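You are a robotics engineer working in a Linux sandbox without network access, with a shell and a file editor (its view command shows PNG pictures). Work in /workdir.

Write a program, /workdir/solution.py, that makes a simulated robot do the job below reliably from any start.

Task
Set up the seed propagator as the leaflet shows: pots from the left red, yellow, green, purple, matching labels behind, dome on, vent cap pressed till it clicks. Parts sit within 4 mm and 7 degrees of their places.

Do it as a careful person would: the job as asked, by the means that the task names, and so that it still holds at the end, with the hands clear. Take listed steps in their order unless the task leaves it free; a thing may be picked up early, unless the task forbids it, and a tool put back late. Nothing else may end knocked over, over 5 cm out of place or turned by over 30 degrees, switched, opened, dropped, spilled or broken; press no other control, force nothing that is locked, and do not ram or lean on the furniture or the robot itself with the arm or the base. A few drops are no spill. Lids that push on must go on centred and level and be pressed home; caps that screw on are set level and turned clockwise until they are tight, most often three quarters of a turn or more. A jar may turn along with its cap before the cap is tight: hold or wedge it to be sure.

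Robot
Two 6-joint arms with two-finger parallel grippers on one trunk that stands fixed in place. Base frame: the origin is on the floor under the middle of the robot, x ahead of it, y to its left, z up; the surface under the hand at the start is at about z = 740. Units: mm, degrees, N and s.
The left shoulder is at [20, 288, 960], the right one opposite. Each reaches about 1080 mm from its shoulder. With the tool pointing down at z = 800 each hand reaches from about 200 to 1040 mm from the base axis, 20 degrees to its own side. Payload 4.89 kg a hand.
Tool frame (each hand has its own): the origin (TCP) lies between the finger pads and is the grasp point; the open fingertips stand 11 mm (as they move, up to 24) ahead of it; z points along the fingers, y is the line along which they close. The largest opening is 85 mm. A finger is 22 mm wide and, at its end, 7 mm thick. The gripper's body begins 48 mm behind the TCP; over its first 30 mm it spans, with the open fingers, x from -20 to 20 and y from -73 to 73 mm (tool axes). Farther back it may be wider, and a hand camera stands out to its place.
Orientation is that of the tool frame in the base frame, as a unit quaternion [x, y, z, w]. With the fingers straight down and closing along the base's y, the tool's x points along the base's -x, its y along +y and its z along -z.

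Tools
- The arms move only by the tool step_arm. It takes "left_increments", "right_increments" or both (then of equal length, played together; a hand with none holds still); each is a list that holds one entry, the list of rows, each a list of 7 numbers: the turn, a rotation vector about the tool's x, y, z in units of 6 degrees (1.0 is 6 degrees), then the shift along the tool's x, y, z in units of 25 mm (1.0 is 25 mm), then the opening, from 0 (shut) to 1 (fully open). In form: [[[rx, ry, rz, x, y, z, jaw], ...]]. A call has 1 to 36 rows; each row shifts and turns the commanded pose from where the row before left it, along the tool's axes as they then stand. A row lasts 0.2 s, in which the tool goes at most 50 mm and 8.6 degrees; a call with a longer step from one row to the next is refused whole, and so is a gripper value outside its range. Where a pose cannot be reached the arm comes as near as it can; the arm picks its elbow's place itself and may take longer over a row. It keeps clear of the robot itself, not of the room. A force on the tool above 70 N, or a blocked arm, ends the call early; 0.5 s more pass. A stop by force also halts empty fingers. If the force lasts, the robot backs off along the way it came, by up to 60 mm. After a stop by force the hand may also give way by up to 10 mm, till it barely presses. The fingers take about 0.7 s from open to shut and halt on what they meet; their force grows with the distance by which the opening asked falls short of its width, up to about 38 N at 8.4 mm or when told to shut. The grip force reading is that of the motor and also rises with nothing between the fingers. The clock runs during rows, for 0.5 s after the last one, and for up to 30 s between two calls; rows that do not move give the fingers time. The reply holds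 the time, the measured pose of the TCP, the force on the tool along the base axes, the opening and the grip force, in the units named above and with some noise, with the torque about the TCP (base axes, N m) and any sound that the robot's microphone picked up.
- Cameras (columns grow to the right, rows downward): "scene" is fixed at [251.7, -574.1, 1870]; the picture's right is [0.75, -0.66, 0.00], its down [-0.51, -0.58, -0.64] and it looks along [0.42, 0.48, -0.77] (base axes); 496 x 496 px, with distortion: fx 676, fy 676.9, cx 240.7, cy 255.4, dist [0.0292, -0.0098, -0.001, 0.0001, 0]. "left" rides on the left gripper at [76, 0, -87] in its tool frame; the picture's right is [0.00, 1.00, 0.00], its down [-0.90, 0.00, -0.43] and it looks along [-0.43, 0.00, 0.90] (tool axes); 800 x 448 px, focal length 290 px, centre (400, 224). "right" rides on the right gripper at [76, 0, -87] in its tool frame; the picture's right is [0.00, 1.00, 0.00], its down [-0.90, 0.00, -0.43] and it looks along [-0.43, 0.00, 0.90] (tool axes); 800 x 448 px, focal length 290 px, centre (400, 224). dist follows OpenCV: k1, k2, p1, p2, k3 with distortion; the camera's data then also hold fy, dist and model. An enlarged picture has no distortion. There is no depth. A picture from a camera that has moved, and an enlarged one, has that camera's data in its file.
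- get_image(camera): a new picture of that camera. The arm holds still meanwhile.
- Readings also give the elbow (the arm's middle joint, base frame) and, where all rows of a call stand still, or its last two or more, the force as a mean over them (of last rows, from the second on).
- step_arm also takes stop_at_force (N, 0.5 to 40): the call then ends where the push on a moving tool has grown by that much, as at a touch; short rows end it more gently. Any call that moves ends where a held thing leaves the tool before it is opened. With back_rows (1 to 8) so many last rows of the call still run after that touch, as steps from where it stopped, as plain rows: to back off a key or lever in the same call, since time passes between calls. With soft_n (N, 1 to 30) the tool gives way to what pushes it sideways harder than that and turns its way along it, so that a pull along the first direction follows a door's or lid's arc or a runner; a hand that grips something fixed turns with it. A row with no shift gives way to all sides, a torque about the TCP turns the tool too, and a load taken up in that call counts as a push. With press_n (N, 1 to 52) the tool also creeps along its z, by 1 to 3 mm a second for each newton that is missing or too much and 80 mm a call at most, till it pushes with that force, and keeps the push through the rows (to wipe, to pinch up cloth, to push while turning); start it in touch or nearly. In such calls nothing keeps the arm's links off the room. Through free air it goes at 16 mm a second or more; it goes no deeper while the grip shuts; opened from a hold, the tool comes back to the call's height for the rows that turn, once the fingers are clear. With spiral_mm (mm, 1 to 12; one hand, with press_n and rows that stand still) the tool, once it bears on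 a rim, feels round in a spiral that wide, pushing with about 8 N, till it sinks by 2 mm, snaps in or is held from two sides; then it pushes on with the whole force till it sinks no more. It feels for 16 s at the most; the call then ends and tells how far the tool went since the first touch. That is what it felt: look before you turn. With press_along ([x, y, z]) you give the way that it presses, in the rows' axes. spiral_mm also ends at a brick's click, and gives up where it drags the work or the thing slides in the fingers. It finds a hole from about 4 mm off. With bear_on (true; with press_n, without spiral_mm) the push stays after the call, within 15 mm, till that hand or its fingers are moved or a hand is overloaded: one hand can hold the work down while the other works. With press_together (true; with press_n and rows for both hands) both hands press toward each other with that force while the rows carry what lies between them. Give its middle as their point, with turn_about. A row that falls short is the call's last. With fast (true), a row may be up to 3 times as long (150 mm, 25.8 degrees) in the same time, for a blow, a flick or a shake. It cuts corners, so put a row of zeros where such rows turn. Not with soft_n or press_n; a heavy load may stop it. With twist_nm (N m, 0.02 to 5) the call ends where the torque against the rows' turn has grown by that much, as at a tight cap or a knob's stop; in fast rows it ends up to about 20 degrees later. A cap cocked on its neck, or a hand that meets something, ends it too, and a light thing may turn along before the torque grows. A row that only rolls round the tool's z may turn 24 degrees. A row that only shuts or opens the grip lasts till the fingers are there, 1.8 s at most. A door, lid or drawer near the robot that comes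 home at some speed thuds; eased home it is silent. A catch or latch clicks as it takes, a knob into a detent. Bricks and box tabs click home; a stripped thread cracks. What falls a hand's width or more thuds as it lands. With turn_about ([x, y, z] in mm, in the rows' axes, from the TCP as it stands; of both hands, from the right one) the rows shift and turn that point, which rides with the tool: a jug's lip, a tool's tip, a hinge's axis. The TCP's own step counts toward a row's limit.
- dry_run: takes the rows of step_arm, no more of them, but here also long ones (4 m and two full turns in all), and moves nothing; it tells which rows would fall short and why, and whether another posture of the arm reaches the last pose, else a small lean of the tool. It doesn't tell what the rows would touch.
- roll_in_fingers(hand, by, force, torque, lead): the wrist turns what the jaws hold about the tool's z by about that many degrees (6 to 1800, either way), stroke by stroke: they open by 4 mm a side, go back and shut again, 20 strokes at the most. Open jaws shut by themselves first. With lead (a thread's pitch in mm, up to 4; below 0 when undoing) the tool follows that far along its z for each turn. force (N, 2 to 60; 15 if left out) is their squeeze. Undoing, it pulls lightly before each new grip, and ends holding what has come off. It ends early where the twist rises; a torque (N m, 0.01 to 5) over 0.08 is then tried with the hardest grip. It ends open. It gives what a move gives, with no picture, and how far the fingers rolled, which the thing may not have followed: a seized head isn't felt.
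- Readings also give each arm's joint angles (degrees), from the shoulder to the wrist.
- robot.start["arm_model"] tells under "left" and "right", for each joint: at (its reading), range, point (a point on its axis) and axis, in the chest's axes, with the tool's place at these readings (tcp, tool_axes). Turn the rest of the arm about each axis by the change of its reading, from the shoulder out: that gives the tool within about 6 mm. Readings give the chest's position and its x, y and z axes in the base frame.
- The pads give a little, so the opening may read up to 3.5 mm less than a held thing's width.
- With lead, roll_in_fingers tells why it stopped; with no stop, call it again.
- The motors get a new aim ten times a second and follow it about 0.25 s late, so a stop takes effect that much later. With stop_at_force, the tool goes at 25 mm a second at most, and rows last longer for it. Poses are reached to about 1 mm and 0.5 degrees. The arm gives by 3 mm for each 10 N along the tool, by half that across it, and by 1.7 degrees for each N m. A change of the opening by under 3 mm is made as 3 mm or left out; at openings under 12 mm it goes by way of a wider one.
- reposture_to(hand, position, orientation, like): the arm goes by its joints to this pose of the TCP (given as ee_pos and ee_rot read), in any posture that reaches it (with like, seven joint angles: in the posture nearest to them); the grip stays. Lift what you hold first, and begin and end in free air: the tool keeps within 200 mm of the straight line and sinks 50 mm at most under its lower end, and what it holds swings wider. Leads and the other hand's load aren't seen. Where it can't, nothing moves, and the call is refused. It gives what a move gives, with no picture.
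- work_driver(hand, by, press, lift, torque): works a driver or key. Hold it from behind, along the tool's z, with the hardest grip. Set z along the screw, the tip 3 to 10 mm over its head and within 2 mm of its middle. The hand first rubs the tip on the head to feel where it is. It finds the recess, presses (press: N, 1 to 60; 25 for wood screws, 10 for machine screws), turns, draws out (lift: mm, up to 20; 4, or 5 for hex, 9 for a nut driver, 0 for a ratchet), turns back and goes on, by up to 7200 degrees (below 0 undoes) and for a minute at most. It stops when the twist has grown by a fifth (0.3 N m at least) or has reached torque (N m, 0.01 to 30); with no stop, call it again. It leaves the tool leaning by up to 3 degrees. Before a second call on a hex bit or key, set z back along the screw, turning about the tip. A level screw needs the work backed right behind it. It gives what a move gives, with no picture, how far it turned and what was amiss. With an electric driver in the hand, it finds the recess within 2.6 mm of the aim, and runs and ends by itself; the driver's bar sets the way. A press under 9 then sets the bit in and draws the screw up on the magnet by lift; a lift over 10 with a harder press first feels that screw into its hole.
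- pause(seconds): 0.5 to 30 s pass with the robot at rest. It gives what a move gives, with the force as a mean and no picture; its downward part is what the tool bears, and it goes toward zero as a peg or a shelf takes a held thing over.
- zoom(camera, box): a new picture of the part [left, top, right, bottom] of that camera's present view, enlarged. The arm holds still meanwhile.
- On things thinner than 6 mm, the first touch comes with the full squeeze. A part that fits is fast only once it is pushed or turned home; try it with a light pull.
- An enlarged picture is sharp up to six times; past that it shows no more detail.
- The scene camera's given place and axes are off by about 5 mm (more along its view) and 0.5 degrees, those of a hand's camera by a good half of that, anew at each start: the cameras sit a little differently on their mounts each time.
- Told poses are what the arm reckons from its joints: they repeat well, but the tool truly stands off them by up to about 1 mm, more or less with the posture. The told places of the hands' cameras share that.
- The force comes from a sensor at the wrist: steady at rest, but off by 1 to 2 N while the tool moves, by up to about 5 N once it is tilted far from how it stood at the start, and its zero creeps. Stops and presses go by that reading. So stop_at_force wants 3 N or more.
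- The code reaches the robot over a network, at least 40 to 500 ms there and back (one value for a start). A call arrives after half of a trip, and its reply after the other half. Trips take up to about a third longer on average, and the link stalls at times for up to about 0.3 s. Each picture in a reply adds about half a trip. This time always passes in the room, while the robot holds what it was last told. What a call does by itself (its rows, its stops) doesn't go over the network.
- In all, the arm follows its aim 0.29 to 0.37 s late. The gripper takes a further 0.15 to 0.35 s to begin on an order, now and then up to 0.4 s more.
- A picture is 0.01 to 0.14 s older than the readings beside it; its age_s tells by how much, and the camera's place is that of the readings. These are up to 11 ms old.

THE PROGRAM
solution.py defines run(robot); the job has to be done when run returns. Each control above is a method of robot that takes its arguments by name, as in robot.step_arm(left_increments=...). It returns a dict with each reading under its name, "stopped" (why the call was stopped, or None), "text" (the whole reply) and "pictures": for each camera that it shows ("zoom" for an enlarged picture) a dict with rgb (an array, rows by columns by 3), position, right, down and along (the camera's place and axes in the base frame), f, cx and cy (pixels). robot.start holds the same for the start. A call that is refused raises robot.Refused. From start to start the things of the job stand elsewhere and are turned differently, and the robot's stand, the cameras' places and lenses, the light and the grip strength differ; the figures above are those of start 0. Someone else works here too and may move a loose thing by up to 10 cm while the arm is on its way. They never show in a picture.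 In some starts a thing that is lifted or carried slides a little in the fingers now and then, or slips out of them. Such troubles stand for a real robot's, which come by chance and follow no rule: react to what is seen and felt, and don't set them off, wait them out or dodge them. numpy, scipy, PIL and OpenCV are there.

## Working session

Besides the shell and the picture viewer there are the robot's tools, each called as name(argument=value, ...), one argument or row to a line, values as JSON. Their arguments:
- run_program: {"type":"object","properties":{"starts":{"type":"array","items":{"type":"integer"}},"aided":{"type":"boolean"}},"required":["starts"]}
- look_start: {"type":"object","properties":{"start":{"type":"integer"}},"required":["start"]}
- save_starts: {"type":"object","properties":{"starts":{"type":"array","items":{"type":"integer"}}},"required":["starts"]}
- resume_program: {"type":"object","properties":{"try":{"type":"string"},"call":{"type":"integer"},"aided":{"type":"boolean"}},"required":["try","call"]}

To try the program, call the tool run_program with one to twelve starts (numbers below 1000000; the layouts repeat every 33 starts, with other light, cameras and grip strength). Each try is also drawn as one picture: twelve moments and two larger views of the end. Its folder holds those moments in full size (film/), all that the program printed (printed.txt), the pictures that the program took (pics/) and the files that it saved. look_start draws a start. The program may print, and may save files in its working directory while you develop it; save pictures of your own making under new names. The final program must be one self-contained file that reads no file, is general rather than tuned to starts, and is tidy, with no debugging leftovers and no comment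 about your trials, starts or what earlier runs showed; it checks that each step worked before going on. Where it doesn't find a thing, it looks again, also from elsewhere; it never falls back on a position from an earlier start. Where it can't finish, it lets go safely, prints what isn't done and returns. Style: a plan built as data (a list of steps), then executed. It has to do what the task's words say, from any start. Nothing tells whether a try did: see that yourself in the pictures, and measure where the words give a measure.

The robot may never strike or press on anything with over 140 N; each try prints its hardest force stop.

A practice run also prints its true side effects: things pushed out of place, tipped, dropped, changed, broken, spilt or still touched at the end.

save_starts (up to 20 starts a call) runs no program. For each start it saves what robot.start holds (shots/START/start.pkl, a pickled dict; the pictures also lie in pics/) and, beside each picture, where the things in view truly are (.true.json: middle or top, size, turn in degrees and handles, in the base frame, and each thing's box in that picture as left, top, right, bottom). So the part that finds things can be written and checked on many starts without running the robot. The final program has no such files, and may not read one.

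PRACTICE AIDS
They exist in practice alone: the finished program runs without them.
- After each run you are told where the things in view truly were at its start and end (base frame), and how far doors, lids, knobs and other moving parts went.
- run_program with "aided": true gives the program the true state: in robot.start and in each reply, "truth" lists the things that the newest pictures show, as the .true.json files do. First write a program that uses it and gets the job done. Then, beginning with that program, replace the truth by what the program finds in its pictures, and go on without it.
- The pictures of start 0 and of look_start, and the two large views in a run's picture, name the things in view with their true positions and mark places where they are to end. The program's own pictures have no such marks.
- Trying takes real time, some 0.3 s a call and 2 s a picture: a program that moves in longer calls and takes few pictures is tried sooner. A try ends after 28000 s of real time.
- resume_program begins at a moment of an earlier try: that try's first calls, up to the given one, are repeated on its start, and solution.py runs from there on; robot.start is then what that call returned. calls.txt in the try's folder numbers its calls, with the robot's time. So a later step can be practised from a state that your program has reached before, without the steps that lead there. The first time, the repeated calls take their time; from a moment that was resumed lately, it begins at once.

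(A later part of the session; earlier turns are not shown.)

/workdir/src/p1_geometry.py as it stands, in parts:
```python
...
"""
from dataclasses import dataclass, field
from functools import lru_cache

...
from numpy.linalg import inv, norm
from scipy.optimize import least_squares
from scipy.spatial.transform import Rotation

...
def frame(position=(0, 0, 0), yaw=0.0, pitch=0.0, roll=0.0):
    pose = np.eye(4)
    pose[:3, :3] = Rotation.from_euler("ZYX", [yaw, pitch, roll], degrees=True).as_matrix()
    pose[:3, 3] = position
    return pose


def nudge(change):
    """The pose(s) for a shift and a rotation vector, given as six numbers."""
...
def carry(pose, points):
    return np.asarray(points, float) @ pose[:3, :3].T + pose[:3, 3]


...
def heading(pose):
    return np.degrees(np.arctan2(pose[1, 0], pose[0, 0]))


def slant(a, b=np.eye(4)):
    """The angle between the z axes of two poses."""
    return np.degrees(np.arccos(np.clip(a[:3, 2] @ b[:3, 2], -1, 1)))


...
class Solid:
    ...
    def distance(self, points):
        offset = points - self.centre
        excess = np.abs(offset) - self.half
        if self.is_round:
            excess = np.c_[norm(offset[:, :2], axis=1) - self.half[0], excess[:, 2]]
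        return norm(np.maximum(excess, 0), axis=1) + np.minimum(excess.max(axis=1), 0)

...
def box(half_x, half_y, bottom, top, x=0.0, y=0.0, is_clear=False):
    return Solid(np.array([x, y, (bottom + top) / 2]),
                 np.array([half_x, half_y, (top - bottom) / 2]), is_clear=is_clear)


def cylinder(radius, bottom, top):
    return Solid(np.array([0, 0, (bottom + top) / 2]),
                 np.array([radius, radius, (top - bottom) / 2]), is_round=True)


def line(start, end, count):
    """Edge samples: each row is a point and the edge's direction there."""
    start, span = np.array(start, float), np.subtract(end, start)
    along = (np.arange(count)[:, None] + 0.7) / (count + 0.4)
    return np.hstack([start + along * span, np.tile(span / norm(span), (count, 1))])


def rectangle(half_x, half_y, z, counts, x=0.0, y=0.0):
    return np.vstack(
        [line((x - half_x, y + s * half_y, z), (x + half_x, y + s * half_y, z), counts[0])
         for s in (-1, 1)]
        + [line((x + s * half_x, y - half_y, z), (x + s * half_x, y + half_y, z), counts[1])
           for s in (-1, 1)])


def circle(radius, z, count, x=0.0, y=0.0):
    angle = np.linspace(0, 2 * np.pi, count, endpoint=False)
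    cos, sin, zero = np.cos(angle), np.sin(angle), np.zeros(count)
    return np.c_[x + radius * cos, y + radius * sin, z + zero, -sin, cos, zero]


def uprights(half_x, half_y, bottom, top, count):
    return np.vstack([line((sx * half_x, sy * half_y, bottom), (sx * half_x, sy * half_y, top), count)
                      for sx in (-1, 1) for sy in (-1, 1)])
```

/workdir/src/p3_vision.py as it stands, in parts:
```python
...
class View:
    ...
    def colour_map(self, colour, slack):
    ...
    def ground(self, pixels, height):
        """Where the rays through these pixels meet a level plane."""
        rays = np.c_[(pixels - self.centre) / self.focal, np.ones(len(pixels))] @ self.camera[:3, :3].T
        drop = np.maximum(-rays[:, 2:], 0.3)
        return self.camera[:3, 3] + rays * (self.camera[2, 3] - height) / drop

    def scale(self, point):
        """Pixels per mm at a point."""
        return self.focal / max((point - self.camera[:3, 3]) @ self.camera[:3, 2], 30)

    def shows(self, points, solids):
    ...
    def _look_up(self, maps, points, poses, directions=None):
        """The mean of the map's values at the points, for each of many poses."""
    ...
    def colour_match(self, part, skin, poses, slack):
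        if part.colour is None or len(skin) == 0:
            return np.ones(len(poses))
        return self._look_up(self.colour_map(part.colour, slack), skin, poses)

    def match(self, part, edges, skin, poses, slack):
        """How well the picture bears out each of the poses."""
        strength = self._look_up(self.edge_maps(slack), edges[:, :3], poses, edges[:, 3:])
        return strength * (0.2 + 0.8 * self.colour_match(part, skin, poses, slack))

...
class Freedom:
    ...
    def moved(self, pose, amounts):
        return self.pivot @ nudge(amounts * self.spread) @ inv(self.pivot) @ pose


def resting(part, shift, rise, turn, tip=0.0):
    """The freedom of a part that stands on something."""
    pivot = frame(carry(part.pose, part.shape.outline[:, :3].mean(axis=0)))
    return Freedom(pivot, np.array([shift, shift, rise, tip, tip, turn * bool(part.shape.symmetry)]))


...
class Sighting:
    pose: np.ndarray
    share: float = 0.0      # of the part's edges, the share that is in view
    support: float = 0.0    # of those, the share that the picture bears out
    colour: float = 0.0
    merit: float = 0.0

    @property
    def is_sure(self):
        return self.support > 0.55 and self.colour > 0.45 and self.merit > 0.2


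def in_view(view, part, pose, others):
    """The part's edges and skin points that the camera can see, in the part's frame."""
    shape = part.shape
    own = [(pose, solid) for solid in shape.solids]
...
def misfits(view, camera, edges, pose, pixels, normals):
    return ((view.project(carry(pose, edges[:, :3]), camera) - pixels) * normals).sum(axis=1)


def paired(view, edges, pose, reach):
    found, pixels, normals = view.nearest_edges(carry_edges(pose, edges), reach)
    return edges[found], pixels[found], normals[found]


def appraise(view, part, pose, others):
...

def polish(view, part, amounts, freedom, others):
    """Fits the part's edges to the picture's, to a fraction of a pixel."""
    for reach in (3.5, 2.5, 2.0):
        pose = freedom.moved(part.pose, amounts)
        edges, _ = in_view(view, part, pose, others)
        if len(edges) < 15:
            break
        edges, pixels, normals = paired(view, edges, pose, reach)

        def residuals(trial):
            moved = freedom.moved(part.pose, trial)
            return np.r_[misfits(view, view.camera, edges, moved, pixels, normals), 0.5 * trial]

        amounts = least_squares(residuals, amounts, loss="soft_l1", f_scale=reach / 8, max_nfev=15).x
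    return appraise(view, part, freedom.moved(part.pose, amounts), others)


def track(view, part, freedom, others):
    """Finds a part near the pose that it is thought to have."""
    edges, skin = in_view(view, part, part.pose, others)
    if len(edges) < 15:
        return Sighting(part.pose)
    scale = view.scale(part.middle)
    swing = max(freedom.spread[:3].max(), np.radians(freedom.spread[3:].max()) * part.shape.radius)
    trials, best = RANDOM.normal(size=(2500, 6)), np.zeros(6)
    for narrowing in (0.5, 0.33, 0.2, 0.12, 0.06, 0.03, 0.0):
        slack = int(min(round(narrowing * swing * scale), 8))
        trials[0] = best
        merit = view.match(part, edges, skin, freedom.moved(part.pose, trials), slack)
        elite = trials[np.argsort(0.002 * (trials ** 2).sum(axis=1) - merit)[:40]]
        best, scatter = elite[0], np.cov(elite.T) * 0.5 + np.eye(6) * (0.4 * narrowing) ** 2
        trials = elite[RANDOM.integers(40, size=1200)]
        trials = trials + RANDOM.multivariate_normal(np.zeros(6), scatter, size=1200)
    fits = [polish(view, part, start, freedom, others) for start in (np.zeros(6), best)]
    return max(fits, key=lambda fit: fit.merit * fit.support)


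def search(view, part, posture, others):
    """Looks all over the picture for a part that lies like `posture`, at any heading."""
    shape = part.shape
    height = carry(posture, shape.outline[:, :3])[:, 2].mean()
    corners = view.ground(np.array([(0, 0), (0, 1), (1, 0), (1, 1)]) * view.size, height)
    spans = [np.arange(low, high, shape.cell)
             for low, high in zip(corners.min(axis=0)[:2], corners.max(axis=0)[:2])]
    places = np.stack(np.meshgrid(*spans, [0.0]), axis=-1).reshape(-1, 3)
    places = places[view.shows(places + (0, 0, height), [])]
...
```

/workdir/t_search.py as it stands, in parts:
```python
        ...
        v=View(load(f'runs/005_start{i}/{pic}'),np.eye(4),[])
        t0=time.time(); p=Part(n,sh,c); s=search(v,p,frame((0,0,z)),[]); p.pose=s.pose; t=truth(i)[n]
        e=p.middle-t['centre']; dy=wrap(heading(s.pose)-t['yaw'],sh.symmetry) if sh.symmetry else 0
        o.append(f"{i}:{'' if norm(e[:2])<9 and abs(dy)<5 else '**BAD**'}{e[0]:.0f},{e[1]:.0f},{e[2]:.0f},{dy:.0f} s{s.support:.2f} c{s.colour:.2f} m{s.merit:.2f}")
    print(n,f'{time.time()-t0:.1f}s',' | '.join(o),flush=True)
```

View /workdir/tmp/a.png

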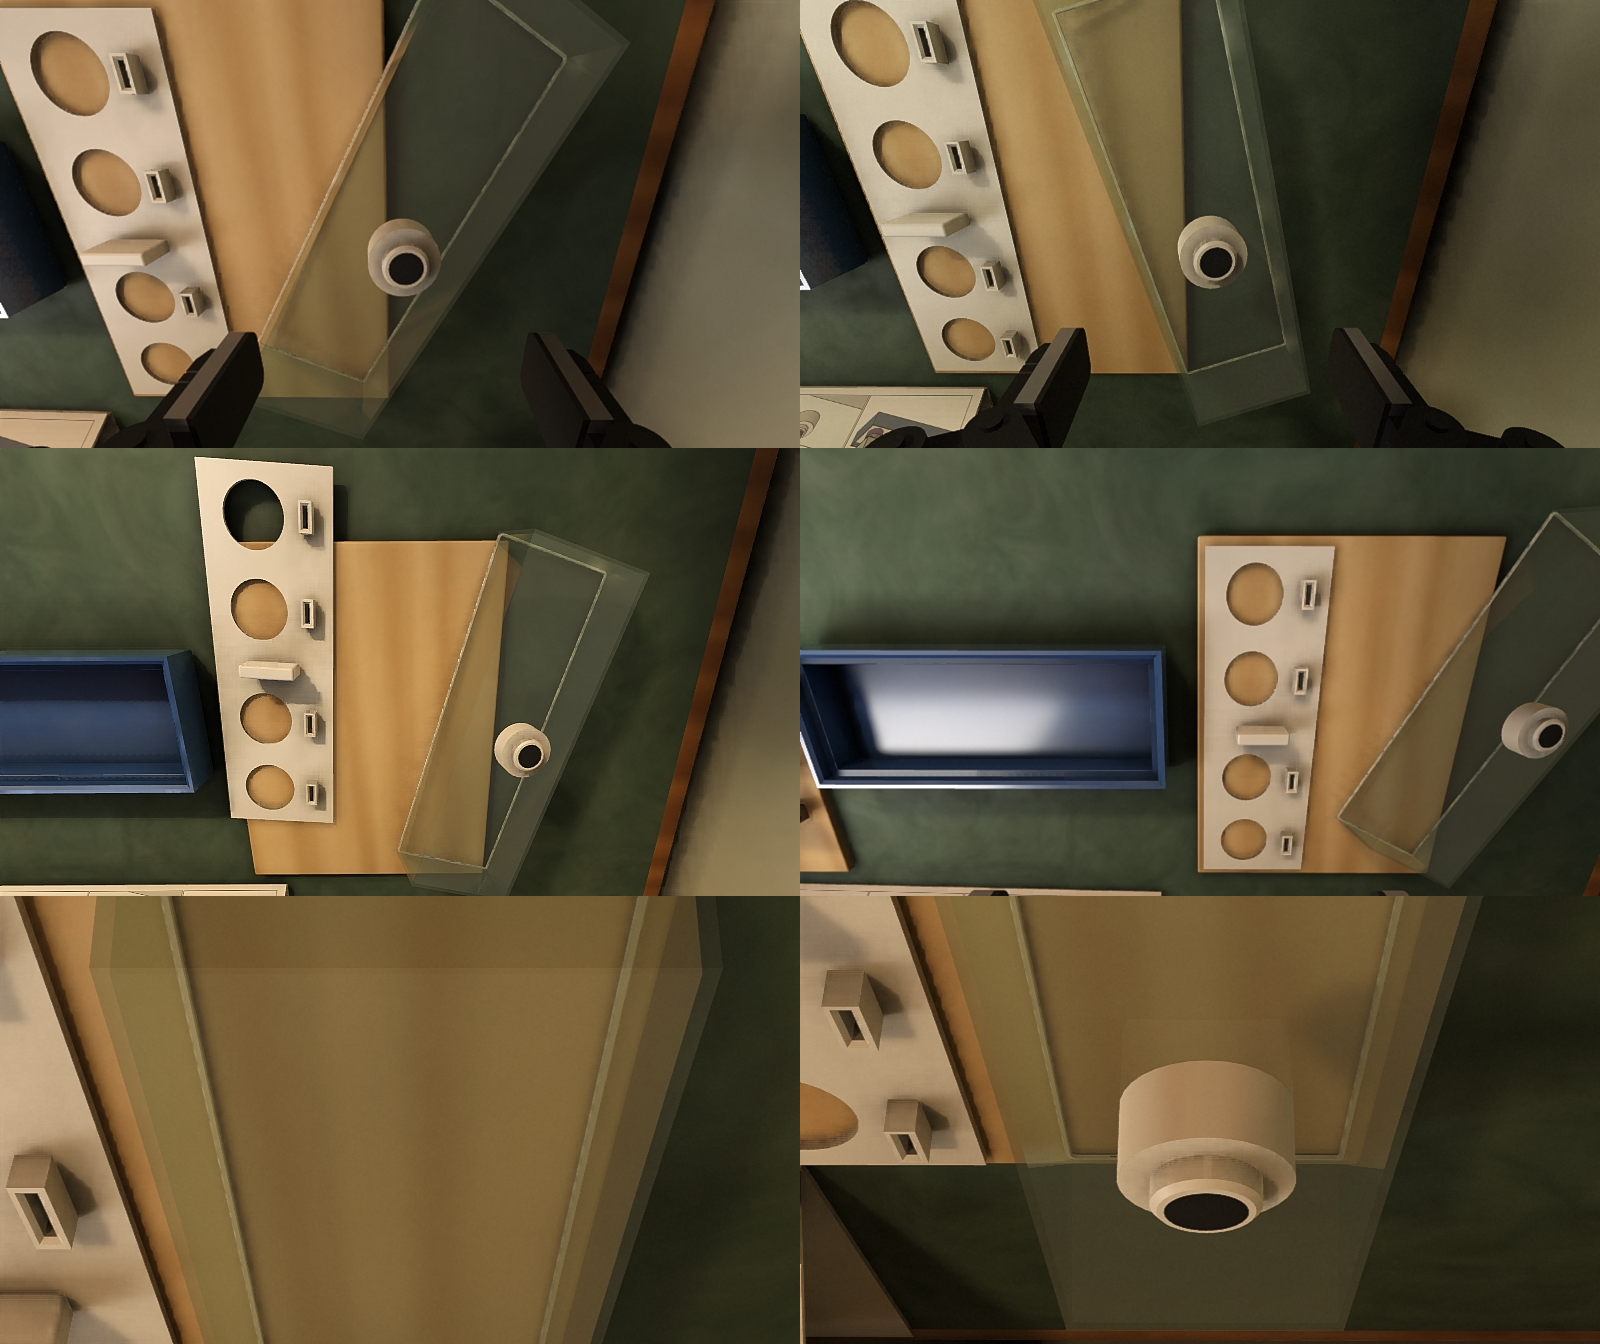

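```bash
cd /workdir && python3 - <<'EOF'
import re
s=open('src/p1_geometry.py').read()
s=s.replace("from dataclasses import dataclass, field\n","from dataclasses import dataclass, replace\n").replace("from scipy.optimize import least_squares\n","")
s+='''
def clearance(points, solids):
    """The least distance from the points to the (pose, solid) pairs, counted up to 30 mm."""
    least = 30.0
    for pose, solid in solids:
        local = carry(inv(pose), points)
        near = local[(np.abs(local - solid.centre) < solid.half + least).all(axis=1)]
        least = solid.distance(near).min(initial=least)
        if least <= 0:
            break
    return least


def robust_fit(misfit, values, softness, trust):
    """Makes misfit(values) small, heeding outliers little; each value has a unit prior."""
    for _ in range(5):
        errors = misfit(values)
        slopes = np.array([misfit(values + 1e-3 * unit) - errors for unit in np.eye(len(values))]) / 1e-3
        weighted = slopes * trust / (1 + (errors / softness) ** 2)
        values = values - np.linalg.solve(weighted @ slopes.T + np.eye(len(values)),
                                          weighted @ errors + values)
    return values

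'''
open('src/p1_geometry.py','w').write(s)
EOF
cat > src/p2_parts.py <<'EOF'

# ---------------------------------------------------------------- the parts

@dataclass(eq=False)
class Grip:
    """Where a part is held: the jaws close along its x axis, between two heights."""
    width: float
    low: float
    high: float


@dataclass(eq=False)
class Shape:
    height: float
    symmetry: float            # the turn about z that leaves it the same; 0 for a round part
    cell: float                # the spacing of the grid on which it is searched for
    outline: np.ndarray        # a few edges that show from anywhere above
    edges: np.ndarray
    solids: list
    skin: np.ndarray = None    # points that show its colour
    halo: np.ndarray = None    # points just beside it, which show another colour
    grip: Grip = None
    entry: float = 0.0         # how far it goes down into its seat
    tip: float = 0.3           # how far from level it may rest
    landmark: "Shape" = None   # a round feature by which it is found

    @property
    def radius(self):
        return norm(self.edges[:, :2], axis=1).max()


STATIONS = (-111.0, -45.0, 45.0, 111.0)    # along the plate, from the left
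HOLE_Y, SOCKET_Y = -10.0, 31.0

TROUGH = Shape(
    height=52, symmetry=180, cell=6,
    outline=rectangle(150.5, 55.5, 52, (8, 4)),
    edges=np.vstack([rectangle(152, 57, 52, (40, 18)), rectangle(149, 54, 52, (20, 9)),
                     rectangle(146, 51, 49, (10, 5))]),
    solids=[box(152, 57, 0, 5)]
    + [box(152, 1.5, 0, 52, y=s * 55.5) for s in (-1, 1)]
    + [box(1.5, 57, 0, 52, x=s * 150.5) for s in (-1, 1)]
    + [box(152, 3, 0, 49, y=s * 54) for s in (-1, 1)]
    + [box(3, 57, 0, 49, x=s * 149) for s in (-1, 1)],
    skin=rectangle(149, 54, 50, (6, 3))[:, :3])

PLATE = Shape(
    height=34, symmetry=360, cell=6,
    outline=np.vstack([rectangle(145, 50, 4, (3, 1))]
                      + [circle(23, 4, 5, x, HOLE_Y) for x in STATIONS]),
    edges=np.vstack([rectangle(145, 50, 4, (24, 9))]
                    + [circle(23, 4, 24, x, HOLE_Y) for x in STATIONS]
                    + [rectangle(10.4, 4.9, 16, (4, 2), x, SOCKET_Y) for x in STATIONS]
                    + [rectangle(7.3, 1.8, 14.5, (4, 1), x, SOCKET_Y) for x in STATIONS]),
    solids=[box(145, 50, 0, 4), box(5, 22, 4, 34)]
    + [box(10.4, 4.9, 4, 14.5, x, SOCKET_Y) for x in STATIONS],
    grip=Grip(width=10, low=9, high=34), entry=14, tip=1.5)

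POT = Shape(
    height=53, symmetry=0, cell=3,
    outline=circle(25.2, 53, 16),
    edges=np.vstack([circle(26, 53, 40), circle(24.3, 53, 40), circle(26, 33, 24),
                     circle(18.6, 0, 20)]),
    solids=[cylinder(26, 33, 52), cylinder(20.5, 16, 33), cylinder(18.6, 0, 16)],
    skin=circle(25.2, 52, 12)[:, :3], halo=circle(20.5, 52, 8)[:, :3],
    grip=Grip(width=52, low=37, high=53), entry=33)

LABEL = Shape(
    height=43, symmetry=180, cell=3,
    outline=np.vstack([line((-19, 0, z), (19, 0, z), 4) for z in (17, 43)]
                      + [line((x, 0, 17), (x, 0, 43), 3) for x in (-19, 19)]),
    edges=np.vstack([rectangle(19, 1.5, 43, (14, 1)), rectangle(19, 1.5, 17, (12, 1)),
                     uprights(19, 1.5, 17, 43, 9), uprights(7, 1.5, 0, 17, 5),
                     rectangle(7, 1.5, 0, (5, 1))]),
    solids=[box(19, 1.5, 17, 43), box(7, 1.5, 0, 17)],
    skin=np.array([(x, 0, z) for x in (-15, -5, 5, 15) for z in (21, 39)], float),
    halo=np.array([(-26, 0, 24), (-26, 0, 38), (26, 0, 24), (26, 0, 38),
                   (-10, 0, 56), (10, 0, 56), (-15, 0, 6), (15, 0, 6)], float),
    grip=Grip(width=38, low=21, high=43), entry=12, tip=1.0)

KNOB = Shape(
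    height=93, symmetry=0, cell=3,
    outline=np.vstack([circle(8.9, 93.3, 10), circle(19, 86, 10)]),
    edges=np.vstack([circle(8.9, 93.3, 36), circle(19, 86, 40), circle(19, 68, 28)]),
    solids=[cylinder(19, 68, 86), cylinder(12.4, 86, 92)], tip=4)

DOME = Shape(
    height=93, symmetry=180, cell=3,
    outline=KNOB.outline,
    edges=np.vstack([KNOB.edges, rectangle(144.3, 49.4, 0, (24, 8)),
                     rectangle(142.4, 47.2, 0.7, (24, 8))]),
    solids=KNOB.solids + [box(144.5, 49.5, 0, 68, is_clear=True)],
    grip=Grip(width=38, low=71, high=86), entry=10, tip=4, landmark=KNOB)

CAP = Shape(
    height=16, symmetry=0, cell=3,
    outline=circle(18.4, 15.5, 16),
    edges=np.vstack([circle(18.4, 15.6, 48), circle(19, 0, 32)]),
    solids=[cylinder(18.4, 0, 15.4)],
    skin=np.vstack([circle(13, 16, 8), circle(4, 16, 2)])[:, :3], halo=circle(28, 8, 8)[:, :3],
    grip=Grip(width=38, low=2.5, high=16), entry=7)

# A colour is its hue, the spread of that hue, and the least saturation.
COLOURS = {"red": (0, 16, 0.45), "orange": (20, 11, 0.66), "yellow": (42, 14, 0.70),
           "green": (102, 36, 0.45), "blue": (218, 30, 0.18), "purple": (296, 42, 0.32)}


@dataclass(eq=False)
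class Part:
    name: str
    shape: Shape
    colour: str = None
    parent: "Part" = None
    seat: np.ndarray = None    # its place, in its parent's frame
    pose: np.ndarray = None
    is_seated: bool = False

    @property
    def middle(self):
        return carry(self.pose, (0, 0, self.shape.height / 2))

    @property
    def place(self):
        return self.parent.pose @ self.seat

    def placed_solids(self):
        return [(self.pose, solid) for solid in self.shape.solids]


def parts_list():
    trough = Part("trough", TROUGH, "blue", is_seated=True)
    plate = Part("plate", PLATE, None, trough, frame((0, 0, 38)))
    dome = Part("dome", DOME, None, plate, frame((0, 0, 4)))
    parts = [trough, plate, dome, Part("cap", CAP, "orange", dome, frame((0, 0, 86)))]
    for colour, x in zip(ROW, STATIONS):
        parts += [Part(f"{colour} pot", POT, colour, plate, frame((x, HOLE_Y, -29))),
                  Part(f"{colour} label", LABEL, colour, plate, frame((x, SOCKET_Y, 4)))]
    return {part.name: part for part in parts}

EOF
python3 - <<'EOF'
s=open('/workdir/src/p2_parts.py').read()
s=s.replace("STATIONS = (-111.0, -45.0, 45.0, 111.0)    # along the plate, from the left",'ROW = ("red", "yellow", "green", "purple")    # from the left\nSTATIONS = (-111.0, -45.0, 45.0, 111.0)       # their places along the plate')
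open('/workdir/src/p2_parts.py','w').write(s)
s=open('/workdir/src/p3_vision.py').read()
s=s.replace('''        return self._look_up(self.colour_map(part.colour, slack), skin, poses)
''','''        match = self._look_up(self.colour_map(part.colour, slack), skin, poses)
        if part.shape.halo is not None:
            match *= 1 - 0.8 * self._look_up(self.colour_map(part.colour, 0), part.shape.halo, poses)
        return match
''')
a=s.index('def polish('); b=s.index('def track(')
s=s[:a]+'''def polish(view, part, amounts, freedom, others):
    """Fits the part's edges to the picture's, to a fraction of a pixel."""
    for reach in (3.5, 2.5, 2.0):
        pose = freedom.moved(part.pose, amounts)
        edges, _ = in_view(view, part, pose, others)
        if len(edges) < 15:
            break
        edges, pixels, normals = paired(view, edges, pose, reach)
        amounts = robust_fit(
            lambda trial: misfits(view, view.camera, edges, freedom.moved(part.pose, trial), pixels, normals),
            amounts, softness=reach / 4, trust=100 / (len(edges) + 100))
    return appraise(view, part, freedom.moved(part.pose, amounts), others)


'''+s[b:]
a=s.index('def search(')
s=s[:a]+'''def best_of(view, part, poses, slack, others):
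    """Follows up the few most likely of many poses, and gives the best sighting."""
    shape = part.shape
    merits = view.match(part, shape.edges, shape.skin, poses, slack)
    fits = []
    while len(poses) and len(fits) < 4:
        guess = replace(part, pose=poses[merits.argmax()])
        turn = np.degrees(shape.cell / shape.radius)
        fits.append(track(view, guess, resting(guess, shape.cell, 4, turn), others))
        apart = norm((poses - guess.pose)[:, :3] @ (shape.radius, 0, 0, 1), axis=1) > 12
        poses, merits = poses[apart], merits[apart]
    return max(fits, key=lambda fit: fit.rank, default=Sighting(np.eye(4)))


def search(view, part, posture, others):
    """Looks all over the picture for a part that lies like `posture`, at any heading."""
    shape = part.shape
    if shape.landmark is not None:
        return search_by_landmark(view, part, posture, others)
    height = carry(posture, shape.outline[:, :3])[:, 2].mean()
    corners = view.ground(np.array([(0, 0), (0, 1), (1, 0), (1, 1)]) * view.size, height)
    spans = [np.arange(low, high, shape.cell)
             for low, high in zip(corners.min(axis=0)[:2], corners.max(axis=0)[:2])]
    places = np.stack(np.meshgrid(*spans, [0.0]), axis=-1).reshape(-1, 3)
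    places = places[view.shows(places + (0, 0, height), others)]
    slack = int(round(0.7 * shape.cell * view.scale(corners.mean(axis=0))))
    period = shape.symmetry if slant(posture) < 1 else 360
    poses = []
    for yaw in np.arange(0, max(period, 1), np.degrees(1.3 * shape.cell / shape.radius)):
        trials = np.tile(frame(yaw=yaw) @ posture, (len(places), 1, 1))
        trials[:, :3, 3] += places
        if part.colour is not None:
            trials = trials[view.colour_match(part, shape.skin, trials, slack) > 0.4]
        merit = view.match(part, shape.outline, shape.skin, trials, slack)
        poses.append(trials[np.argsort(-merit)[:60]])
    return best_of(view, part, np.concatenate(poses), slack, others)


def search_by_landmark(view, part, posture, others):
    """Finds the part's round landmark, then tries all headings and small tilts about it."""
    landmark = search(view, replace(part, shape=part.shape.landmark), posture, others)
    if not landmark.is_sure:
        return Sighting(posture)
    centre = part.shape.outline[:, :3].mean(axis=0)
    tips = np.linspace(-2, 2, 9) * part.shape.tip
    turns = np.stack(np.meshgrid(np.arange(0, 180, 1.5), tips, tips), axis=-1).reshape(-1, 3)
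    poses = np.tile(frame(carry(landmark.pose, centre)), (len(turns), 1, 1))
    poses[:, :3, :3] = Rotation.from_euler("ZYX", turns, degrees=True).as_matrix()
    slack = int(round(1.5 * view.scale(landmark.pose[:3, 3])))
    return best_of(view, part, poses @ frame(-centre), slack, others)


def fit_mount(sights, parts):
    """Finds how a camera truly sits on its hand, from (view, part, edges, pose) of many views.

    Returns the correction to the camera's told pose, the parts' poses and the typical misfit.
    """
    freedoms = [resting(part, 10, 10, 5) for part in parts]
    mount_spread = np.array([5, 5, 8, 0.6, 0.6, 0.6])
    pairs = [(view, part, paired(view, edges, pose, 2.0)) for view, part, edges, pose in sights]

    def unpack(values):
        return nudge(values[:6] * mount_spread), {
            part: freedom.moved(part.pose, amounts)
            for part, freedom, amounts in zip(parts, freedoms, values[6:].reshape(-1, 6))}

    def misfit(values):
        mount, poses = unpack(values)
        return np.concatenate([misfits(view, view.told @ mount, edges, poses[part], pixels, normals)
                               for view, part, (edges, pixels, normals) in pairs])

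    values = np.zeros(6 + 6 * len(parts))
    for softness in (20.0, 2.0, 0.5):
        values = robust_fit(misfit, values, softness, trust=1.0)
    return *unpack(values), np.quantile(np.abs(misfit(values)), 0.7)

'''
s=s.replace('''def resting(part, shift, rise, turn, tip=0.0):
    """The freedom of a part that stands on something."""
''','''def resting(part, shift, rise, turn, tip=None):
    """The freedom of a part that stands on something."""
    tip = part.shape.tip if tip is None else tip
''')
s=s.replace('''    @property
    def is_sure(self):
        return self.support > 0.55 and self.colour > 0.45 and self.merit > 0.2
''','''    @property
    def rank(self):
        return self.merit * self.support * self.share ** 0.5

    @property
    def is_sure(self):
        return self.support > 0.5 and self.colour > 0.4 and self.merit > 0.15
''')
open('/workdir/src/p3_vision.py','w').write(s)
s=open('/workdir/t_search.py').read()
s=s.replace("frame((0,0,z))","frame((0,0,z+(6 if z>740 else 0)))").replace("c{s.colour:.2f}","h{s.share:.2f} c{s.colour:.2f}")
open('/workdir/t_search.py','w').write(s)
EOF
timeout 550 python3 t_search.py
```

```text
stoneware trough 0.7s 31:-1,2,4,-0 s0.81 h1.00 c0.94 m0.73 | 0:2,-0,-1,-0 s0.94 h1.00 c0.85 m0.62 | 2:-4,1,3,-0 s0.93 h1.00 c0.96 m0.73 | 7:0,-3,-9,-0 s0.73 h1.00 c0.85 m0.50 | 14:-3,-2,3,-0 s0.98 h1.00 c0.97 m0.73 | 15:6,-1,-7,-0 s0.92 h1.00 c0.99 m0.73 | 17:0,3,-7,-0 s0.99 h1.00 c1.00 m0.76 | 22:-0,-1,0,-0 s0.83 h1.00 c0.79 m0.56 | 23:-1,-4,0,0 s0.99 h1.00 c0.97 m0.75 | 25:-2,-3,-1,-0 s0.97 h1.00 c0.92 m0.68
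pot plate 1.2s 31:-2,0,7,-0 s0.96 h1.00 c1.00 m0.81 | 0:2,-1,-1,-0 s0.94 h1.00 c1.00 m0.81 | 2:-4,-2,3,-0 s0.96 h1.00 c1.00 m0.81 | 7:-1,2,-0,0 s0.95 h0.88 c1.00 m0.77 | 14:-4,-2,3,-0 s0.96 h0.91 c1.00 m0.84 | 15:3,1,3,-0 s0.96 h1.00 c1.00 m0.80 | 17:-0,2,-7,-0 s0.96 h1.00 c1.00 m0.80 | 22:-1,3,-1,-0 s0.94 h1.00 c1.00 m0.81 | 23:-1,-4,0,1 s0.95 h1.00 c1.00 m0.84 | 25:-3,-3,-1,-1 s0.92 h0.88 c1.00 m0.80
clear dome 0.5s 31:-2,0,9,-0 s0.89 h0.94 c1.00 m0.65 | 0:1,-1,1,-0 s0.86 h0.94 c1.00 m0.67 | 2:-3,-0,1,-0 s0.87 h0.85 c1.00 m0.69 | 7:-3,2,1,0 s0.72 h0.85 c1.00 m0.60 | 14:-3,-3,3,-0 s0.87 h0.94 c1.00 m0.65 | 15:3,1,4,-0 s0.91 h0.91 c1.00 m0.64 | 17:-0,1,-5,-0 s0.97 h0.90 c1.00 m0.73 | 22:-0,3,-0,-0 s0.77 h0.94 c1.00 m0.67 | 23:-2,-4,-0,-0 s0.97 h0.91 c1.00 m0.73 | 25:-2,-3,-1,-0 s0.86 h0.84 c1.00 m0.66
vent cap 0.2s 31:1,-7,-3,0 s0.95 h0.82 c0.99 m0.74 | 0:1,1,-4,0 s0.89 h0.82 c0.97 m0.73 | 2:7,-1,-4,0 s0.89 h0.82 c0.99 m0.70 | 7:**BAD**-51,-39,-2,0 s0.66 h0.84 c0.57 m0.21 | 14:-1,-1,-2,0 s0.91 h0.82 c0.95 m0.69 | 15:-0,0,-3,0 s0.89 h0.82 c0.81 m0.60 | 17:1,2,-3,0 s0.94 h0.82 c0.94 m0.73 | 22:1,2,-3,0 s0.83 h0.82 c0.95 m0.72 | 23:3,-4,-3,0 s0.91 h0.82 c0.72 m0.56 | 25:**BAD**-176,-27,-0,0 s0.45 h0.82 c0.70 m0.30
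red seedling pot 0.2s 31:-2,-6,0,0 s0.69 h0.73 c0.96 m0.72 | 0:-2,0,-1,0 s0.77 h0.73 c0.94 m0.70 | 2:6,-1,-4,0 s0.62 h0.77 c0.69 m0.54 | 7:4,0,-1,0 s0.81 h0.80 c0.76 m0.58 | 14:-3,-0,0,0 s0.66 h0.73 c0.88 m0.63 | 15:-1,1,-1,0 s0.73 h0.73 c0.74 m0.58 | 17:-2,1,1,0 s0.68 h0.73 c0.91 m0.65 | 22:-1,2,1,0 s0.81 h0.73 c1.00 m0.73 | 23:2,-4,-1,0 s0.66 h0.75 c0.93 m0.64 | 25:0,1,-2,0 s0.77 h0.79 c0.70 m0.44
yellow seedling pot 0.3s 31:-2,-5,2,0 s0.86 h0.73 c0.97 m0.67 | 0:-2,0,1,0 s0.87 h0.69 c0.92 m0.66 | 2:7,-2,-1,0 s0.74 h0.80 c0.71 m0.57 | 7:4,1,-1,0 s0.93 h0.73 c0.95 m0.73 | 14:-3,1,2,0 s0.85 h0.73 c0.95 m0.69 | 15:-0,1,-2,0 s0.84 h0.80 c0.72 m0.60 | 17:-3,1,2,0 s0.69 h0.73 c0.81 m0.55 | 22:-1,2,0,0 s0.96 h0.72 c0.78 m0.54 | 23:2,-4,-2,0 s0.97 h0.65 c0.91 m0.71 | 25:0,1,-2,0 s0.71 h0.73 c0.72 m0.44
green seedling pot 0.4s 31:-1,-5,1,0 s0.80 h0.75 c0.87 m0.61 | 0:-2,1,-0,0 s0.68 h0.73 c0.97 m0.71 | 2:6,-2,-2,0 s0.69 h0.81 c0.67 m0.53 | 7:2,1,3,0 s0.69 h0.77 c0.91 m0.59 | 14:-3,0,1,0 s0.79 h0.76 c0.87 m0.59 | 15:-1,-1,1,0 s0.83 h0.81 c0.73 m0.55 | 17:-2,2,-2,0 s0.74 h0.77 c0.85 m0.61 | 22:-1,2,2,0 s0.75 h0.73 c0.88 m0.61 | 23:2,-4,-2,0 s0.68 h0.73 c0.93 m0.64 | 25:0,1,-2,0 s0.74 h0.79 c0.59 m0.37
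purple seedling pot 0.1s 31:-2,-5,2,0 s0.71 h0.65 c0.97 m0.63 | 0:-2,0,-0,0 s0.69 h0.73 c0.97 m0.67 | 2:7,-1,-3,0 s0.61 h0.73 c0.95 m0.61 | 7:3,1,-1,0 s0.81 h0.77 c0.99 m0.78 | 14:-3,0,0,0 s0.69 h0.65 c0.97 m0.77 | 15:-0,1,-2,0 s0.75 h0.73 c0.99 m0.75 | 17:-3,1,3,0 s0.84 h0.71 c0.97 m0.74 | 22:-1,2,0,0 s0.82 h0.73 c0.92 m0.73 | 23:2,-4,-1,0 s0.76 h0.73 c0.97 m0.71 | 25:1,1,-3,0 s0.77 h0.73 c0.60 m0.36
tomato label 0.5s 31:-2,-7,1,-0 s0.72 h0.72 c0.89 m0.51 | 0:-2,1,-0,-0 s0.87 h0.73 c0.90 m0.48 | 2:5,-4,-0,0 s0.76 h0.72 c0.93 m0.48 | 7:3,0,-0,0 s0.80 h0.75 c0.98 m0.57 | 14:-2,-0,0,0 s0.87 h0.72 c0.94 m0.50 | 15:-2,-0,-0,-1 s0.74 h0.72 c0.95 m0.45 | 17:-2,1,2,0 s0.82 h0.72 c0.88 m0.55 | 22:-1,2,0,0 s0.92 h0.73 c0.95 m0.58 | 23:1,-4,-0,1 s0.96 h0.74 c0.94 m0.54 | 25:-1,1,-1,0 s0.76 h0.75 c0.96 m0.56
pepper label 0.4s 31:-2,-7,1,0 s0.87 h0.75 c0.97 m0.58 | 0:-2,1,1,0 s0.89 h0.72 c0.99 m0.60 | 2:4,-2,0,-1 s0.79 h0.73 c0.98 m0.54 | 7:**BAD**-33,119,0,89 s0.66 h0.77 c0.52 m0.38 | 14:-3,-1,-0,-0 s0.91 h0.77 c0.99 m0.54 | 15:-2,-0,-1,0 s0.89 h0.72 c0.97 m0.58 | 17:-2,2,2,0 s0.84 h0.77 c1.00 m0.59 | 22:-1,2,2,1 s0.87 h0.72 c0.94 m0.59 | 23:2,-4,-1,0 s0.90 h0.72 c0.92 m0.57 | 25:-1,2,-0,1 s0.71 h0.73 c0.97 m0.55
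basil label 0.5s 31:-1,-7,1,0 s0.75 h0.74 c0.61 m0.33 | 0:**BAD**-153,2,-1,87 s0.41 h0.66 c0.79 m0.34 | 2:5,-2,-1,-1 s0.56 h0.72 c0.74 m0.38 | 7:3,1,-1,-1 s0.79 h0.73 c0.87 m0.48 | 14:-3,-0,2,-0 s0.88 h0.74 c0.90 m0.45 | 15:-2,-0,-0,0 s0.74 h0.72 c0.85 m0.49 | 17:-2,1,2,3 s0.63 h0.74 c0.85 m0.47 | 22:-1,2,-1,1 s0.79 h0.72 c0.94 m0.53 | 23:1,-3,1,1 s0.73 h0.72 c0.75 m0.42 | 25:-1,2,0,2 s0.69 h0.73 c0.79 m0.37
eggplant label 0.4s 31:0,-6,-2,-2 s0.75 h0.72 c0.75 m0.45 | 0:-2,1,-0,0 s0.80 h0.74 c0.79 m0.48 | 2:5,-3,-1,-1 s0.56 h0.72 c0.69 m0.40 | 7:3,0,-0,-0 s0.80 h0.75 c0.92 m0.56 | 14:-0,1,-4,-1 s0.91 h0.72 c1.00 m0.56 | 15:-1,-1,-1,-1 s0.70 h0.72 c0.96 m0.50 | 17:-1,2,-1,1 s0.85 h0.72 c0.90 m0.58 | 22:-1,2,-1,0 s0.91 h0.74 c1.00 m0.59 | 23:1,-4,-0,0 s0.91 h0.74 c0.91 m0.56 | 25:-1,2,-1,0 s0.72 h0.75 c0.82 m0.47
```

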